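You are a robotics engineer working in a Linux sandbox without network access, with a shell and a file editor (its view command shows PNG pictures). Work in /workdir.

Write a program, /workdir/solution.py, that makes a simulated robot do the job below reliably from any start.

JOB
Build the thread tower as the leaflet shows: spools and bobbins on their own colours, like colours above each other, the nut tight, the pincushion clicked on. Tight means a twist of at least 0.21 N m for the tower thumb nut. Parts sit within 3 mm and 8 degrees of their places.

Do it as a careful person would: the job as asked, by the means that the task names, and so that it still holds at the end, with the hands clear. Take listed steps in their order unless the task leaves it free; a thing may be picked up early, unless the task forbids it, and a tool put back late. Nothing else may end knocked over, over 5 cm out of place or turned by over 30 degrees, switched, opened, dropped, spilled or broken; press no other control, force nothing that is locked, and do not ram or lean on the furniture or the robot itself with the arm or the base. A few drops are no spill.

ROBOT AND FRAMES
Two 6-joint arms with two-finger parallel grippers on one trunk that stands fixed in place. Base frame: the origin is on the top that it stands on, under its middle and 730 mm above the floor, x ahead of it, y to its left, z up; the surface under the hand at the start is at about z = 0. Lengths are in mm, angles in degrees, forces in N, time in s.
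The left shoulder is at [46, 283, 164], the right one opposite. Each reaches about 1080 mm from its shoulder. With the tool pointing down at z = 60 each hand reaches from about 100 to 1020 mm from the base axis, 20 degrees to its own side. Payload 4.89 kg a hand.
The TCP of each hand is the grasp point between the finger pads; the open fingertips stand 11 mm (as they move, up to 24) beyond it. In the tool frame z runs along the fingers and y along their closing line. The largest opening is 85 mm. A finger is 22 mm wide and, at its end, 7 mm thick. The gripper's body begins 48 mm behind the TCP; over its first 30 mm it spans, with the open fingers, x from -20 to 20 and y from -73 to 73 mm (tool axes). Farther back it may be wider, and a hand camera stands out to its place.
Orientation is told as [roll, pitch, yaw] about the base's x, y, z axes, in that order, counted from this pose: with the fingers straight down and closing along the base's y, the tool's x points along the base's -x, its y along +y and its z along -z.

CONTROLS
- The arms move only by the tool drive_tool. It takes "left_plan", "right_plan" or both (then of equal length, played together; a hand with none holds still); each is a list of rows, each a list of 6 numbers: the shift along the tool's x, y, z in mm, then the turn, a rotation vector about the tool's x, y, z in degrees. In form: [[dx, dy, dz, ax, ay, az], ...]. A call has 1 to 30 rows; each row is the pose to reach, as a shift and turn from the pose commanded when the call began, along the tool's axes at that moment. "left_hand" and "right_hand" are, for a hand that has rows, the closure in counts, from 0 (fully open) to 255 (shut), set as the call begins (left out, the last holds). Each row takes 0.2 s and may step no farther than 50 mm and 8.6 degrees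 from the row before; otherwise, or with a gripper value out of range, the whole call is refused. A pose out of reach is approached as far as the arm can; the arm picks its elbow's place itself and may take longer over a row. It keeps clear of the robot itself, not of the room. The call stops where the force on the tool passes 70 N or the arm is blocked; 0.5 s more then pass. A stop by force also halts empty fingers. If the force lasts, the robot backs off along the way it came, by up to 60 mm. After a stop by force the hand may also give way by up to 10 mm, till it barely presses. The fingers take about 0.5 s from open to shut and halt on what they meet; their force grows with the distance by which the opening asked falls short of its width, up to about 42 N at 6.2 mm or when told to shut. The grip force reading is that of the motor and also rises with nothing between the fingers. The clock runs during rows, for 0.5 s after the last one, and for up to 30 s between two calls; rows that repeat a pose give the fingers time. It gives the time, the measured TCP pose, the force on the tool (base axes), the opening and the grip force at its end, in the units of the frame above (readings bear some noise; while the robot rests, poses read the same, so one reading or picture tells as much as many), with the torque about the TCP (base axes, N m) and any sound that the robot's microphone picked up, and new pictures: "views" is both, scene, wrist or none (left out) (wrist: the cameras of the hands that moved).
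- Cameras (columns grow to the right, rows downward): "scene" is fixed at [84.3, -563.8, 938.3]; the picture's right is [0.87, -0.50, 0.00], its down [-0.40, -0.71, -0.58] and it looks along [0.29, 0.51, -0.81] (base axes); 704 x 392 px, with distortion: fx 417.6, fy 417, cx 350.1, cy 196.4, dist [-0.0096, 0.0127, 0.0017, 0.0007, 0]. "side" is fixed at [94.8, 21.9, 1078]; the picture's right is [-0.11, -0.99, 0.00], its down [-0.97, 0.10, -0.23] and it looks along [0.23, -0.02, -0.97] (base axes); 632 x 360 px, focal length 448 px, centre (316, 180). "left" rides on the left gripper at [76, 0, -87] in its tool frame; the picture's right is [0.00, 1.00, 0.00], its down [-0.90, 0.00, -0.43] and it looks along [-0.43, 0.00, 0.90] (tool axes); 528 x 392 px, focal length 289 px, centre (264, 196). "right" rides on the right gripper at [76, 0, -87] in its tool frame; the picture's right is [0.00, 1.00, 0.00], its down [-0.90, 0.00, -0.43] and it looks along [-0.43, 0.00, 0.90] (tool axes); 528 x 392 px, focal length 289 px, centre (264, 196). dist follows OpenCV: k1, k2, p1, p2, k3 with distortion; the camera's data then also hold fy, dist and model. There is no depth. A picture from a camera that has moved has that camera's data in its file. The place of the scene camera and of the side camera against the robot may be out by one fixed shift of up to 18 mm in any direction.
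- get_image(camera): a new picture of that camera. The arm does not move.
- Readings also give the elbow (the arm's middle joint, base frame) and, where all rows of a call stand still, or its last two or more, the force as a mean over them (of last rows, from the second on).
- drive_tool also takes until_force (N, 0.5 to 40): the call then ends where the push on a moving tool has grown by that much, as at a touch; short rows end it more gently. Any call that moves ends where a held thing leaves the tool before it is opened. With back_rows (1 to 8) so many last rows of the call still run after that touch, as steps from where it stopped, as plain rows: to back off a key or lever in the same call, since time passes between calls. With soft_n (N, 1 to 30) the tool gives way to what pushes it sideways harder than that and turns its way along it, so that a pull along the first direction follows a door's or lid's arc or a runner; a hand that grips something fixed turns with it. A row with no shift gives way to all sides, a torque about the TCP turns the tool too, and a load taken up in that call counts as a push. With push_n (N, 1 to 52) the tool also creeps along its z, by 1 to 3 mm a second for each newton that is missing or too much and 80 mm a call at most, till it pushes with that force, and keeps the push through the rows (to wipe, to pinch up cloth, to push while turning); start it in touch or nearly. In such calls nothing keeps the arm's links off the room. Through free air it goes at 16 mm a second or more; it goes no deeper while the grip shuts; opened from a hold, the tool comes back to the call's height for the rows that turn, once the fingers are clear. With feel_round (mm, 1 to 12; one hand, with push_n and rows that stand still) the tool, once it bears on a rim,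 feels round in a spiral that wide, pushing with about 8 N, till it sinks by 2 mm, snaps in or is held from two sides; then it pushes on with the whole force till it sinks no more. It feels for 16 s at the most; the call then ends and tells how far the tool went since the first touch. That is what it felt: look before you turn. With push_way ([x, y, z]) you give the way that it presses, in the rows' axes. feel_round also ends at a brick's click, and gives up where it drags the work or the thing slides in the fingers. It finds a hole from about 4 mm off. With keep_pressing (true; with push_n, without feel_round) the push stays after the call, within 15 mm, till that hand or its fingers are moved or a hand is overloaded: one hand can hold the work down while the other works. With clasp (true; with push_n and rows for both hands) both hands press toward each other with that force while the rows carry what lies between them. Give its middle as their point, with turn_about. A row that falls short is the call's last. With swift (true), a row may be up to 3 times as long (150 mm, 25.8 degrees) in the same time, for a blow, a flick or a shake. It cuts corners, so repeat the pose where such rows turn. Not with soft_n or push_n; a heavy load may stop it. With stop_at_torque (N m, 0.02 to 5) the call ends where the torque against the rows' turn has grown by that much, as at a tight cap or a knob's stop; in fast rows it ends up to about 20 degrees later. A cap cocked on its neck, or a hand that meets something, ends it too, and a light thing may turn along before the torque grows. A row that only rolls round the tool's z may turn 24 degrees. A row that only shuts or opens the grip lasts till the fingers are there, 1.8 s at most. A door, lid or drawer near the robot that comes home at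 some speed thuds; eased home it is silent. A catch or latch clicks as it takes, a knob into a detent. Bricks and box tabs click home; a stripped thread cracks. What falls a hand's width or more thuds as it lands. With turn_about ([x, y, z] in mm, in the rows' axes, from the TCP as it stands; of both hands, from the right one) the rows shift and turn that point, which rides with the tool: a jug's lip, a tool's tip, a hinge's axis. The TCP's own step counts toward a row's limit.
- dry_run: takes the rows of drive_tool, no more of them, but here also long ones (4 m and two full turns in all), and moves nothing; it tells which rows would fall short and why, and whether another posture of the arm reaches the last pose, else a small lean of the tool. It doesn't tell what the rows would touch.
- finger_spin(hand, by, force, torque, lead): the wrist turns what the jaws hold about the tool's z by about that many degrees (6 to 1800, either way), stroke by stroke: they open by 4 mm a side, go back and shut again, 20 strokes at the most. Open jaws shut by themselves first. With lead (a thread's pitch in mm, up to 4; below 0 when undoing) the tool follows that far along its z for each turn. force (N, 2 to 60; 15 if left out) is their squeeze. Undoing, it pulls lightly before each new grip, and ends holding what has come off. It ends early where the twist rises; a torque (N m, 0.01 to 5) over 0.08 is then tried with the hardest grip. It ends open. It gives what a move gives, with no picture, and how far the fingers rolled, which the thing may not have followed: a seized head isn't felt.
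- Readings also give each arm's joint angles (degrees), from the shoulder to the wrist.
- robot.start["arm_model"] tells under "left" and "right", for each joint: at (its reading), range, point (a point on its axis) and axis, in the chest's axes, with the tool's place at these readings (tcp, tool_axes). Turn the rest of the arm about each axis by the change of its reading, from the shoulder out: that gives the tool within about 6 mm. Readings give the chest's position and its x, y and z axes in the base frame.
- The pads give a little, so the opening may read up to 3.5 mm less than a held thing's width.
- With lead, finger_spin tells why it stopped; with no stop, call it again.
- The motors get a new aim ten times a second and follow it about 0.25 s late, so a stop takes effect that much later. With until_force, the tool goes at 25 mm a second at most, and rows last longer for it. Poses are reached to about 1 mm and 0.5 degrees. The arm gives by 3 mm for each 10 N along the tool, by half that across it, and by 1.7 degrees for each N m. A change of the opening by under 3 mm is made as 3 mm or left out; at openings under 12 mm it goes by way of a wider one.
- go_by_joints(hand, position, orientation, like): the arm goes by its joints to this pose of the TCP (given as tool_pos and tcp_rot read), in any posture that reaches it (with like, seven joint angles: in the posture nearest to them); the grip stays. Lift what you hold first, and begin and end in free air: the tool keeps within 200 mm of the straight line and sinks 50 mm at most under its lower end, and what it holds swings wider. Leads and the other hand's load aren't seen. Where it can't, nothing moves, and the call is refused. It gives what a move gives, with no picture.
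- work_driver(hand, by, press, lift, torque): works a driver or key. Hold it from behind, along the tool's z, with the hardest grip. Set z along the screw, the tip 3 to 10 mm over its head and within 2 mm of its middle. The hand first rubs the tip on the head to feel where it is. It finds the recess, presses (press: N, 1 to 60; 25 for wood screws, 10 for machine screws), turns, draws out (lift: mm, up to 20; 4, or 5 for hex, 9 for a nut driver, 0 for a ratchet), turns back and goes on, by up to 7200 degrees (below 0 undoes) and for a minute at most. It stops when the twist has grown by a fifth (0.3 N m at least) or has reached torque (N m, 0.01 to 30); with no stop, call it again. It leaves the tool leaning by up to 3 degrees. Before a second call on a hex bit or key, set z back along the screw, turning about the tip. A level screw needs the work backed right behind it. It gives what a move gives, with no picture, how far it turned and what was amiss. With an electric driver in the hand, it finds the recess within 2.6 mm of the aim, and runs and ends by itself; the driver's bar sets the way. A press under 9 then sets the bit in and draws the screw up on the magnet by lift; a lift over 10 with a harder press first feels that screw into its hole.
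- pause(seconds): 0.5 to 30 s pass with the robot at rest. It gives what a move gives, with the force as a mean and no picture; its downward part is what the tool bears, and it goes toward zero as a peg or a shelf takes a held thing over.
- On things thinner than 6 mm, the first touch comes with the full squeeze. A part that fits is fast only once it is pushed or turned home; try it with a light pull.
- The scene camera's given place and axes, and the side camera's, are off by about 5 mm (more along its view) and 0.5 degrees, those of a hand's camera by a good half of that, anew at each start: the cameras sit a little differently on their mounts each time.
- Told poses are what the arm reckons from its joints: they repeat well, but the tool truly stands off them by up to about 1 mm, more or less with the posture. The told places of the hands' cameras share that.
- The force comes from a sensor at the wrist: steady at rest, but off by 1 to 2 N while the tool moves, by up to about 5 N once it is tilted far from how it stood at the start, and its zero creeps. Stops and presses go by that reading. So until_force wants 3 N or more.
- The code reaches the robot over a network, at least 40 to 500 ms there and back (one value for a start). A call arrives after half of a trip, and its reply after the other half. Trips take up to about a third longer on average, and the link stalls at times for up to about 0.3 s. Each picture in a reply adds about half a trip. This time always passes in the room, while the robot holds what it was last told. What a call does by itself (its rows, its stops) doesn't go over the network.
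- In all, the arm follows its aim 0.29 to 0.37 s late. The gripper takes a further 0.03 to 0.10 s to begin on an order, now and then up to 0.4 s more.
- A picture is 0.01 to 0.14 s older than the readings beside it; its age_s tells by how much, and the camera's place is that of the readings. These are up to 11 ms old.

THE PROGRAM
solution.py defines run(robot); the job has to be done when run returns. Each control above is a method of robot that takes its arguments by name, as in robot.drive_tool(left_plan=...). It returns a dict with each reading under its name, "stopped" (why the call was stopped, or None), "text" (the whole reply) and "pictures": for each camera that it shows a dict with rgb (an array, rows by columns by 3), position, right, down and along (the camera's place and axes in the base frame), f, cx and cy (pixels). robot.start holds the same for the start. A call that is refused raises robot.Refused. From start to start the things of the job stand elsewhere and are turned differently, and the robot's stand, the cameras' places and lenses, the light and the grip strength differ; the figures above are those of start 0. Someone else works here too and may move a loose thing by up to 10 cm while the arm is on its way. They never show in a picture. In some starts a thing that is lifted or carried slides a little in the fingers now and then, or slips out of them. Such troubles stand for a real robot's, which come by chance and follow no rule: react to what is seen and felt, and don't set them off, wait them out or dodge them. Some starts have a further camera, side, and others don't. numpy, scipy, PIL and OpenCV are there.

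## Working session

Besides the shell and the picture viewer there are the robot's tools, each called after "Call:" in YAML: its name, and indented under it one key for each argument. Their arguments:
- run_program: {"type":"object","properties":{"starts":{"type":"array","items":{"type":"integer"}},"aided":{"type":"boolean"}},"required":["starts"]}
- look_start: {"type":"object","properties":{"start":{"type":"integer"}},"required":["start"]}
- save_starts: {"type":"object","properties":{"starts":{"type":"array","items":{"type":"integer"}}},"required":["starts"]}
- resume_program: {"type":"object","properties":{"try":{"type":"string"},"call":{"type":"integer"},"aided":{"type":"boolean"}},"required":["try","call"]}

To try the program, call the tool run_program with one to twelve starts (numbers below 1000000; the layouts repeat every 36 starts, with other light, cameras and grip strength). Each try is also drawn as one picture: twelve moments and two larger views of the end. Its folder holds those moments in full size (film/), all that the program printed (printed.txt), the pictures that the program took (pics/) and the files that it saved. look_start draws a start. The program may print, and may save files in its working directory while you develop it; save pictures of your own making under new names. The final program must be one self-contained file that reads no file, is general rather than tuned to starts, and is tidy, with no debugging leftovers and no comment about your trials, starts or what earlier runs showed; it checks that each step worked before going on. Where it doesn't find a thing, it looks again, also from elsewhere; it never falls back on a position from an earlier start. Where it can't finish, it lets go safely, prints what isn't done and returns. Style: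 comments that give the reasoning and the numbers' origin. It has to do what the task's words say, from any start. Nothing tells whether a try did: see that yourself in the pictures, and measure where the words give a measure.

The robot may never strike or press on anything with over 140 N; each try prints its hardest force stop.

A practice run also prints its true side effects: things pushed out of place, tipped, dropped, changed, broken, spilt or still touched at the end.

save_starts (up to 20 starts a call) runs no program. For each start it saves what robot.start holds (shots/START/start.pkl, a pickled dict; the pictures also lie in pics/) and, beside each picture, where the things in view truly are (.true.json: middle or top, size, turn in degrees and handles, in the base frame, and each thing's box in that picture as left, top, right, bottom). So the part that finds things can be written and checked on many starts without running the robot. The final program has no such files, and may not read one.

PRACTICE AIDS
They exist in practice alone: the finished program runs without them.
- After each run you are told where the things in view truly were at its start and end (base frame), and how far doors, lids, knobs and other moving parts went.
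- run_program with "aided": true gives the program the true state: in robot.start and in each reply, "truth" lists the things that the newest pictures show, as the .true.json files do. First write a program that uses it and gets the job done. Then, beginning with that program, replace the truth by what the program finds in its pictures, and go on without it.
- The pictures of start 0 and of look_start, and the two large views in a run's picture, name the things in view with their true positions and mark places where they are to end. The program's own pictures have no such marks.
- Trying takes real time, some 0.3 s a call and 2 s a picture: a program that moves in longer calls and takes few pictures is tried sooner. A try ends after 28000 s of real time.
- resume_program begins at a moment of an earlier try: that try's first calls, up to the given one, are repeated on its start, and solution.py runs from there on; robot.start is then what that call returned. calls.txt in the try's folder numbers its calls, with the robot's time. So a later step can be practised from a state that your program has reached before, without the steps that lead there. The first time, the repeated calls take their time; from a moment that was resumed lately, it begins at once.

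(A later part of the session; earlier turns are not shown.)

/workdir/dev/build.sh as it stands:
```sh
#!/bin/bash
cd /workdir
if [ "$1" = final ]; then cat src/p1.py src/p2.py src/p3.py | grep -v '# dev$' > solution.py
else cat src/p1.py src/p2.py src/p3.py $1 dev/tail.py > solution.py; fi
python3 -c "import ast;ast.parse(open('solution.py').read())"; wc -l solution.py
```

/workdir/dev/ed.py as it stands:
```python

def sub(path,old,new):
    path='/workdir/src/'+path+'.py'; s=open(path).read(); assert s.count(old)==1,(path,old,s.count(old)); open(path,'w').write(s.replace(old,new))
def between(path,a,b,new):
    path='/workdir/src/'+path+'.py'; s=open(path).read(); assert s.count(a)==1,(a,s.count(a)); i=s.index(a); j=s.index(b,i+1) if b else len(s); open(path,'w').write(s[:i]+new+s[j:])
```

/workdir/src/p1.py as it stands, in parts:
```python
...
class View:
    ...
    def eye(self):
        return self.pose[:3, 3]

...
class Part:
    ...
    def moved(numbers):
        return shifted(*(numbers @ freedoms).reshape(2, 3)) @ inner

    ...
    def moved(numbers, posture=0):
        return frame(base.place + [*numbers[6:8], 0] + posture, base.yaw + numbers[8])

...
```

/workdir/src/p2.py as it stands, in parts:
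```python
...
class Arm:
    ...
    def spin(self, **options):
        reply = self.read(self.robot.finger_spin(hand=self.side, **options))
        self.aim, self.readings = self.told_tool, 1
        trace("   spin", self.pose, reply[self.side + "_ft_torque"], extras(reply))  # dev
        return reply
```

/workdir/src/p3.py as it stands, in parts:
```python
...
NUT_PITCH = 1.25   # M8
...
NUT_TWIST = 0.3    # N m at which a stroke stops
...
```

```bash
cd /workdir && sed -n 420,844p src/p3.py
```

```text
        self.check_loose(arm.look(), part)
        take = grasp.take + np.r_[part.middle - planned_at, 0, 0]
        if norm(part.middle - planned_at) > 1.5:
            arm.move(above(take, part))
        blocked = arm.move(take, step=5, until_force=8) and arm.pose[2] > take[2] + 3
        if blocked:
            tips = apply(arm.hand @ HAND_TO_TOOL, finger_sections(arm.opening)[:, 0].mean(1))
            self.felt += [(x, y, 2, 0, z) for x, y, z in tips]
        else:
            arm.jaws(0)
        self.loose.remove(part)
        if blocked or abs(arm.opening - grasp.width) > 4:
            arm.jaws(grasp.width + grasp.room)
            arm.move(above(take, part), step=15)
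            raise Trouble(f"the jaws didn't get hold of the {part.name}")
        arm.held, arm.held_width = Part(part.kind, inverse(arm.hand) @ part.pose, part.colour), arm.opening
        arm.held.pose[1, 3] -= arm.held.middle[1]  # closing, the jaws have drawn it to their middle

    def check_hold(self, view):
        """See how the part sits in the fingers.  It may have slid down between the pads.

        Seen end on, a tilt or a rise can't be told from a reflection, and believing in one would ram the peg.
        """
        arm = self.active
        load, axes = arm.load, frame(arm.hand[:3, 3], arm.pose[3])
        poses = axes @ frame(np.mgrid[-8:9, :1, -10:1].reshape(3, -1).T) @ inverse(axes) @ load.pose
        likeliest = poses[score([view.agreement(poses, visible_outline([load], view, ())[0])]).argmax()]
        slid = measure(Part(load.kind, likeliest), [view], axes=axes, spread=(1, 1, 0.5, 0, 0, 1))
        stayed = measure(load, [view], axes=axes, spread=(1, 1, 0, 0, 0, 1))
        for p in (stayed, slid): trace("hold", load.name, axes[:3, :3].T @ (p.middle - load.middle), Rotation.from_matrix(p.pose[:3, :3] @ load.pose[:3, :3].T).as_rotvec(degrees=True) @ axes[:3, :3], "q %.2f shown %.2f" % (p.quality, p.shown), truth(load, arm.pose[3]))  # dev
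        seen = slid if slid.quality > stayed.quality + 0.2 else stayed  # more freedom alone gains less than that
        if seen.quality > 0.5:
            arm.held.pose = inverse(arm.hand) @ seen.pose

    def let_go(self):
        """Open the jaws and draw them up, clear of the part.  Returns the part as it was left."""
        arm = self.active
        part, arm.held = arm.load, None
        arm.drive([hand_pose(arm.hand)], arm.opening + JAW_ROOM)  # where it is, not where it was pressing to
        arm.move(above(arm.pose, part), step=15)
        return part

    # ---- standing a fallen or hemmed-in part on a free spot

    def free_spots(self, part):
        """The places on the arm's tray with most room for a part; near its own base the arm is cramped."""
        low, high = self.trays.get(self.active) or square(part.middle, 40)
        spots = grid((low + 20, high - 40), 20, LEVELS[1]).reshape(-1, 3)
        things = np.array(self.obstacles(but=part)[1:])
        room = (norm(spots[:, None, :2] - things[:, :2], axis=2) - things[:, 2]).min(1) - part.kind.radius
        cramped = np.maximum(320 - norm((spots - self.active.shoulder)[:, :2], axis=1), 0)
        return spots[cheapest(np.where(room > 8, 0.15 * cramped - np.minimum(room, 40), np.inf), 12)]

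    def rests(self, part, spots, lean):
        """Hand poses of one lean with the fingertips just over the spots, and their costs."""
        height = FLOOR_GAP + corner_depth(lean)
        poses = [(x, y, z + height, yaw, lean) for x, y, z in spots for yaw in range(0, 360, 15)]
        poses = self.active.unwound(np.reshape(poses, (-1, 5)))
        return poses, self.active.crowding(poses, part.kind.width + JAW_ROOM, self.obstacles(but=part))

    def grasps_aside(self, part, room):
        """Ways to take a part as it lies and to set it down again, if possible more upright.

        The jaws close across the way that it is tilted, so a change of the hand's lean rights it.  One
        on its head needs two such goes.  One that lies along a rim can only be taken away by its ends.
        """
        arm, kind, axis, spots = self.active, part.kind, part.pose[:3, 2], self.free_spots(part)
        resting_costs = [self.rests(part, spots, lean)[1].min(initial=1e6) for lean in LOW_LEANS]
        low, high = kind.band or (0, kind.height)
        band = apply(part.pose, np.outer(np.arange(low + 1, kind.height if part.upright else high), UP))
        leans, shifts, lifts = (values.ravel() for values in
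                                np.meshgrid(LOW_LEANS, np.arange(-15, 16, 3), (0, 3.5, 7), indexing="ij"))
        grasps = []
        for yaw in azimuth(axis) + np.arange(0, 360, 15):
            slant = np.degrees(np.arctan2(axis @ heading(yaw), axis[2]))
            askew = np.degrees(np.arcsin(min(abs(axis @ heading(yaw + 90)), 1)))
            by_ends, askew = askew > 45, min(askew, 90 - askew)
            if askew > 20:  # up to that, the closing jaws turn it in line
                continue
            width, takes = kind.height if by_ends else kind.width, grips(part, yaw, leans)
            takes[:, :3] += np.outer(shifts, heading(yaw)) + np.outer(lifts, UP)
            takes = arm.unwound(takes)
            # Unless its widest place lies well inside the pads, their edges squeeze it out.
            across, _, deep = apply(inverse(hand_frame(takes)), band).T
            inside = np.minimum(11 - np.abs(across), deep + GRIP_DEPTH).max(0)
            costs = (arm.crowding(takes, width + room, self.obstacles(but=part)) + np.hypot(shifts, lifts) / 4
                     + np.abs(leans) / 30 + askew + np.where(inside < 1.5, np.inf, 3 * np.maximum(4.5 - inside, 0)))
            turns = [(0, 30)]  # changes of the lean, and what each costs
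            if not by_ends and part.tilt > 115:
                turns += [(wrapped(side - slant), 0) for side in (85, -85)]
            elif not by_ends and not part.upright:
                # Where the fingertips stand out under its foot, it has that far to drop.  A slight tilt rights itself.
                drop = np.maximum(corner_depth(70) + FLOOR_GAP - (takes[:, :3] - part.place) @ axis, 0)
                turns += [(-slant, drop / 2), (-0.87 * slant, drop / 2 + 2)]
            for turn, extra in turns:
                totals = costs + extra + np.interp(leans + turn, LOW_LEANS, resting_costs, np.inf, np.inf)
                for lean in LOW_LEANS:
                    best = np.where(leans == lean, totals, np.inf).argmin()
                    if leans[best] == lean and totals[best] < 1000:
                        grasps.append(Grasp(totals[best], takes[best], width, yaw, lean + turn, room))
        return grasps

    def put_down(self, wanted_lean):
        """Set the held part on a free spot, with the hand at the wanted lean or else as it is."""
        arm = self.active
        spots = self.free_spots(arm.load)
        for lean in (wanted_lean, arm.pose[4]):
            poses, costs = self.rests(arm.held, spots, lean)
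            hanging = Part(arm.held.kind, frame(lean=lean) @ arm.held.pose)
            poses[:, 2] = np.maximum(poses[:, 2], LEVELS[1] - hanging.bottom)
            poses = poses[cheapest(costs + np.abs(poses[:, 3] - arm.pose[3]) / 300, 40)]
            index = arm.begin_one([[raised(pose, 15), pose] for pose in poses], self.obstacles())
            if index is not None:
                trace("put down", poses[index], "tilt %.0f" % hanging.tilt)  # dev
                arm.move(poses[index], step=3, until_force=5)
                return self.let_go()
        raise GiveUp(f"there is no room to put the {arm.held.name} down")

    def lay_down(self, lean):
        """Put the held part down, and see how it stands there."""
        part = self.put_down(lean)
        if not self.inspect(part):
            raise Trouble(f"the {part.name} hasn't stayed where it was put")

    def set_aside(self, part):
        """Move a part to a free spot.  Returns whether there was a way to."""
        self.use_arm_for(part.place)
        for room in (JAW_ROOM, TIGHT_ROOM):
            grasp = self.approach(part, self.grasps_aside(part, room))
            if grasp:
                self.take(part, grasp)
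                self.lay_down(grasp.lean)
                return True
        return False

    # ---- setting a part on the tower

    def seat(self, step, peg):
        """The frame in which a part is to end: on the rod, or on the host's peg of this index."""
        host = self.built(step.host)[0]
        return host.pose @ frame(step.height * UP) if peg is None else frame(host.spot(peg, step.height))

    def peg_for(self, step, part):
        """The peg of the part's colour; for a thimble, the nearest free one."""
        if step.kind is not THIMBLE:
            return part.colour
        places = [self.seat(step, peg)[:3, 3] for peg in range(2)]
        free = [peg for peg in range(2) if all(norm(places[peg] - other.place) > 20 for other in self.built(THIMBLE))]
        return min(free, key=lambda peg: norm(places[peg] - part.place))

    def grasps_for_seat(self, part, seat):
        """Ways to take a standing part and to set it on its seat with the same lean."""
        arm, kind, yaws = self.active, part.kind, np.arange(0.0, 360, 5)
        obstacles, opening, grasps = self.obstacles(but=part), kind.width + JAW_ROOM, []
        seated = Part(kind, seat)
        for lean in LEANS:
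            takes = arm.unwound(grips(part, yaws, lean))
            sets = arm.unwound(grips(seated, yaws + seated.yaw - part.yaw, lean))
            costs = (arm.crowding(takes, opening, obstacles)[:, None] + arm.crowding(sets, opening, obstacles)
                     + np.abs(takes[:, 3, None] - sets[:, 3]) / 300 + np.abs(takes[:, 3, None] - arm.pose[3]) / 600
                     + abs(lean) / 15)
            if kind.count > 1:  # the rod should not stand between the camera and the part
                costs += 5 * (np.abs(wrapped(sets[:, 3] - azimuth(seated.place - self.base.place))) < 30)
            costs[(yaws - yaws[:, None]) % SYMMETRY.get(kind, 5) != 0] = np.inf
            grasps += [Grasp(row.min(), take, kind.width, sets[row.argmin(), 3], lean)
                       for take, row in zip(takes, costs) if np.isfinite(row.min())]
        return grasps

    def setting_pose(self, seat, yaw):
        """The hand's pose that puts the held part on the seat, with about this yaw."""
        arm = self.active
        period = SYMMETRY.get(arm.held.kind, 0.1)
        turn = period * np.round((yaw - hand_pose(seat @ inverse(arm.held.pose))[3]) / period)
        return arm.unwound(hand_pose(seat @ frame(yaw=turn) @ inverse(arm.held.pose)))

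    def line_up(self, step, peg, yaw):
        """Carry the part over its peg, and see both in one picture.  Returns the pose that seats it."""
        arm = self.active
        for refound in (False, True):
            arm.go(raised(self.setting_pose(self.seat(step, peg), yaw), step.entry + 14), self.obstacles())
            views = [arm.look()]
            self.check_hold(views[0])
            if step.kind is TIER:  # it hides the tower from its own hand
                views.append(self.other(arm).look())
            if self.sight_tower(views) or refound:
                break
            self.refind_tower()
        goal = self.setting_pose(self.seat(step, peg), yaw)
        arm.move(raised(goal, step.entry + 6))
        return goal

    def thread(self, goal):
        """Lower the part over its peg until it bears on its seat.  A bobbin stops short, or it would rock its tier.

        Where a part rubs, a light push takes it on.  Only where that fails does it stand on a rim and
        have to feel for the hole: feeling round on the peg would drag the tower about.
        """
        arm, failures = self.active, 0
        end = goal[2] + (1 if arm.held.kind is BOBBIN else -3)
        while failures < 3:
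            if not arm.move(raised(arm.pose, end - arm.pose[2]), step=4, until_force=4):
                trace("thread", arm.hand[2, 3] - goal[2])  # dev
                return
            stuck = arm.hand[2, 3] - goal[2]
            trace("thread", stuck)  # dev
            for options in ({}, {"feel_round": 4}):
                if arm.hand[2, 3] - goal[2] > max(stuck - 3, 5 if options else 2):
                    arm.press(8, **options)
                    trace("felt" if options else "pushed", hand_pose(arm.hand)[:3] - goal[:3])  # dev
            if norm(arm.hand[:2, 3] - goal[:2]) > 9:  # it has slid down beside the peg
                break
            if arm.hand[2, 3] - goal[2] < 5:
                return
            failures += arm.hand[2, 3] - goal[2] > stuck - 3
        raise Trouble(f"the {arm.held.name} doesn't go on")

    def true_up(self, seat):
        """A tier may have turned in the fingers on its way down the rod: turn it back in line with the base."""
        arm = self.active
        seen = measure_turn(arm.load, [arm.look()], spread=(2, 2, 2, 1, 1, 2), reach=8.0)
        error = wrapped(azimuth(seat[:3, 0]) - seen.yaw, SYMMETRY[seen.kind])
        trace("true up", round(error, 1), round(wrapped(seen.yaw - arm.load.yaw), 1), "q %.2f" % seen.quality, truth(seen))  # dev
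        if seen.quality > 0.5 and abs(error) > 1:
            arm.move(arm.pose + [0, 0, 0, error, 0])

    def click_on(self):
        """Press the pincushion down the stud, a little harder each time, until it is heard to snap home."""
        arm = self.active
        for force in (14, 20, 28, 36, 44, 52):
            if "snap" not in arm.heard:
                arm.press(force)
        arm.move(hand_pose(arm.hand))  # ease off
        if "snap" not in arm.heard:
            raise Trouble("the pincushion hasn't clicked on")

    def set_on_peg(self, step, peg, yaw):
        arm = self.active
        arm.heard = ""
        self.thread(self.line_up(step, peg, yaw))
        if step.kind in SYMMETRY:
            self.true_up(self.seat(step, peg))
        if step.kind is CUSHION:
            self.click_on()
        self.let_go()

    def check_seat(self, part, entry):
        """See that a part sits down on its seat and, if a tier, in line.  If not, it counts as loose again."""
        seen = self.sight_on_peg(part, entry)
        turn = abs(wrapped(seen.yaw - self.base.yaw, SYMMETRY.get(part.kind, 1)))
        trace("seat", part.name, seen.place - part.place, "q %.2f shown %.2f" % (seen.quality, seen.shown), "turn %.1f" % turn, truth(part))  # dev
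        seated = seen.place[2] < part.place[2] + 2 and turn < 4  # 3 mm and 8 degrees are allowed
        if seen.quality > 0.45 and seated and (part.kind is not CUSHION or "snap" in self.active.heard):
            part.pose = frame(part.place, seen.yaw)
            return
        self.tower.remove(part)
        if seen.quality > 0.45:
            self.loose.append(seen)
        raise Trouble(f"the {part.name} doesn't sit in its place")

    def mount(self, step, part):
        """Set a standing part on the tower.  Returns whether there was a way to."""
        arm, peg = self.use_arm_for(part.place), self.peg_for(step, part)
        grasp = self.approach(part, self.grasps_for_seat(part, self.seat(step, peg)))
        if not grasp:
            return False
        self.take(part, grasp)
        try:
            self.set_on_peg(step, peg, grasp.yaw)
        except Trouble as trouble:
            if arm.held or norm(arm.pose[:2] - self.seat(step, peg)[:2, 3]) > 10:
                raise
            print(f"Trouble: {trouble}.  It may have slid down its peg.")
            trace("TROUBLE over the peg", trouble)  # dev
            arm.move(raised(arm.pose, 50), step=15)
        self.tower.append(Part(part.kind, self.seat(step, peg), part.colour))
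        self.check_seat(self.tower[-1], step.entry)
        self.felt, self.tried = [], []
        return True

    def fetch(self, step):
        """Handle one part of a step, the standing and near ones first."""
        part = min(self.waiting(step.kind), key=lambda part: (not part.upright, abs(part.place[1] - self.middle)))
        if not (part.upright and self.mount(step, part)):
            # Failing the part itself, what lies next to it has to make room.
            near = [other for other in self.loose if norm(other.middle - part.middle) < other.kind.radius + 60]
            if not any(map(self.set_aside, sorted(near, key=lambda other: norm(other.middle - part.middle)))):
                raise GiveUp(f"there is no way to grip the {part.name}")

    def take_off(self, part):
        """Put the tower's uppermost part back on a tray."""
        if part.kind is CUSHION:
            raise GiveUp("the pincushion is clicked on, and pulling at it would lift the tower")
        if part.kind is NUT:
            self.unscrew(part)
            self.lay_down(0)
            return
        self.tower.remove(part)
        self.loose.append(part)
        if not self.set_aside(part):
            raise GiveUp(f"there is no way to take the {part.name} off again")

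    # ---- the nut

    def reach_nut(self, nut, turn, rise):
        """Lower the open jaws of the upright hand round the nut, so far turned and raised from the plain grip."""
        arm = self.active
        grip = raised(grips(nut, [0.0], 0)[0], rise)
        grip[3] = arm.pan(grip)[0] + turn
        arm.go(above(grip, nut), self.obstacles(), NUT.width + JAW_ROOM)
        if measure(nut, [arm.look()], self.tower).quality < 0.35:
            self.refind_tower()
            raise Trouble("the thumb nut isn't where it was")
        arm.move(grip, step=5, until_force=8)

    def twist(self, start):
        """One slow stroke with the hardest grip.  Returns whether the nut then bears the twist that is asked for."""
        arm = self.active
        arm.move(start)
        arm.jaws(0)
        if abs(arm.opening - NUT.width) < 3:
            stopped = arm.drive(np.linspace(start, start + NUT_STROKE, 31)[1:], stop_at_torque=NUT_TWIST)["stopped"]
            if stopped:  # after a stop the arm swings back a little: bear against the nut again
                arm.move(arm.pose + NUT_STROKE / 20)
        taken = arm.torque > NUT_TIGHT
        trace("twist", arm.torque)  # dev
        arm.jaws(NUT.width + JAW_ROOM)
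        return taken

    def tighten(self, nut):
        """Screw the nut down until it takes the twist and is seen to sit on the tier.

        Quick strokes stop short of the seat: meeting it at speed jolts the tower, and bobbins may jump off.
        """
        arm = self.active
        self.reach_nut(nut, 60, 3)  # the hand sinks up to 3 mm more than the nut, and must not reach the tier's hub
        for _ in range(3):  # a call makes over two turns
            if self.nut_run > 30:
                reply = arm.spin(by=min(self.nut_run, 1800), lead=NUT_PITCH, torque=NUT_TWIST)
                self.nut_run = 0 if reply["stopped"] else self.nut_run - reply["fingers rolled"]
        nut.pose[2, 3] = NUT_SEAT
        start = np.r_[arm.pose[:2], grips(nut, [0.0], 0)[0, 2] + 2, arm.pan(arm.pose)[0], 0]
        taken = any(self.twist(start) for _ in range(8))
        arm.move(above(arm.pose, nut), step=15)
        seen = self.sight_on_peg(nut, 8)
        trace("seat", nut.name, seen.place - nut.place, "q %.2f shown %.2f" % (seen.quality, seen.shown))  # dev
        nut.pose[2, 3] = seen.place[2]
        self.tight = taken and seen.place[2] < NUT_SEAT + 2

    def unscrew(self, nut):
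        """Loosen the nut with a slow stroke, and spin it until it comes away in the jaws."""
        arm = self.active
        self.reach_nut(nut, -60, 2)
        arm.jaws(0)
        held = Part(NUT, frame((nut.place[2] - arm.pose[2]) * UP))
        self.tight, self.nut_run = False, NUT_RUN
        arm.drive(np.linspace(arm.pose, arm.pose - NUT_STROKE, 31)[1:])
        if not any("come off" in str(arm.spin(by=-1800, lead=-NUT_PITCH, torque=NUT_TWIST)["stopped"]) for _ in range(4)):
            raise GiveUp("the thumb nut doesn't come off again")
        self.tower.remove(nut)
        arm.held, arm.held_width = held, NUT.width

    # ---- the whole

    def recover(self):
        """After trouble: get the hand free, and see what lies where."""
        arm = self.active
        if arm.held:
            self.put_down(arm.pose[4])
        self.search_round(arm.pose[:2])

    def advance(self):
        """Do what the state of the tower calls for next.  Returns whether there was anything left to do."""
        last, order = self.tower[-1], [BASE] + [step.kind for step in STEPS]
        step = next((step for step in STEPS if len(self.built(step.kind)) < step.kind.count), None)
        if step and step.kind is not THIMBLE and order.index(step.kind) < order.index(last.kind):
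            self.waiting(step.kind)  # a part is lost lower down; only once it is found is the way to its peg cleared
            self.take_off(last)
        elif last.kind is NUT and not self.tight:
            self.tighten(last)
        elif last.kind in REVIEW_AFTER and last is not self.reviewed and len(self.built(last.kind)) == last.kind.count:
            self.review()
            self.reviewed = last
        elif step:
            self.fetch(step)
        else:
            return False
        return True

    def build(self):
        """Follow the leaflet, and recover from the troubles on the way for as long as the tower still grows."""
        self.get_bearings()
        troubled, most, idle = False, 0, 0
        while idle < PATIENCE:
            try:
                if troubled:
                    troubled = False
                    self.recover()
                if not self.advance():
                    return
            except Trouble as trouble:
                troubled = True
                print(f"Trouble: {trouble}.")
                trace("TROUBLE", trouble)  # dev
            most, idle = (len(self.tower), 0) if len(self.tower) > most else (most, idle + 1)
        raise GiveUp(f"{PATIENCE} tries have not taken the tower further")

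    def undone(self):
        left = [(step.kind.count - len(self.built(step.kind)), step.kind.name) for step in STEPS]
        return [f"{count} x {name} to set" for count, name in left if count] + ["the nut to tighten"] * (not self.tight)

    def stand_clear(self):
        if self.active.held:
            self.put_down(self.active.pose[4])
        self.park(self.active)
        for arm in self.arms: arm.look()  # dev


def run(robot):
    job = Job(robot)
    for stage in (job.build, job.stand_clear):
        try:
            stage()
        except (Trouble, GiveUp, robot.Refused) as reason:
            print(f"Stopped: {reason}.")
    print(f"Not done: {', '.join(job.undone())}." if job.undone() else "The thread tower is built.")
```

```bash
cd /workdir && python3 - <<'E'
import sys; sys.path.insert(0,'dev')
from ed import sub
sub('p3','LOW_LEANS = np.arange(-45.0, 76, 5)  # near the ground: from where the camera would touch it to where the wrist would','LOW_LEANS = np.arange(-45.0, 71, 5)  # near the ground: from where the camera would touch it to where the hand would')
E
dev/build.sh; awk 'length>120 && !/# dev$/ {print FILENAME": "FNR}' src/*.py
```

```text
1810 solution.py
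src/p1.py: 434
src/p3.py: 776
```

```bash
cd /workdir && python3 - <<'E'
import sys; sys.path.insert(0,'dev')
from ed import sub
sub('p1','''    freedoms = np.eye(6)[spread > 0]
''','''    freedoms, spread = np.eye(6)[spread > 0], spread[spread > 0]
''')
sub('p1','lambda numbers: cameras @ moved(numbers), spread[spread > 0], reach)','lambda numbers: cameras @ moved(numbers), spread, reach)')
sub('p3','''        if not any("come off" in str(arm.spin(by=-1800, lead=-NUT_PITCH, torque=NUT_TWIST)["stopped"]) for _ in range(4)):
''','''        spins = (arm.spin(by=-1800, lead=-NUT_PITCH, torque=NUT_TWIST) for _ in range(4))
        if not any("come off" in str(reply["stopped"]) for reply in spins):
''')
E
dev/build.sh; awk 'length>120 && !/# dev$/ {print FILENAME": "FNR}' src/*.py; rm -rf tmp/src_v7; cp -r src tmp/src_v7
```

```text
1811 solution.py
```

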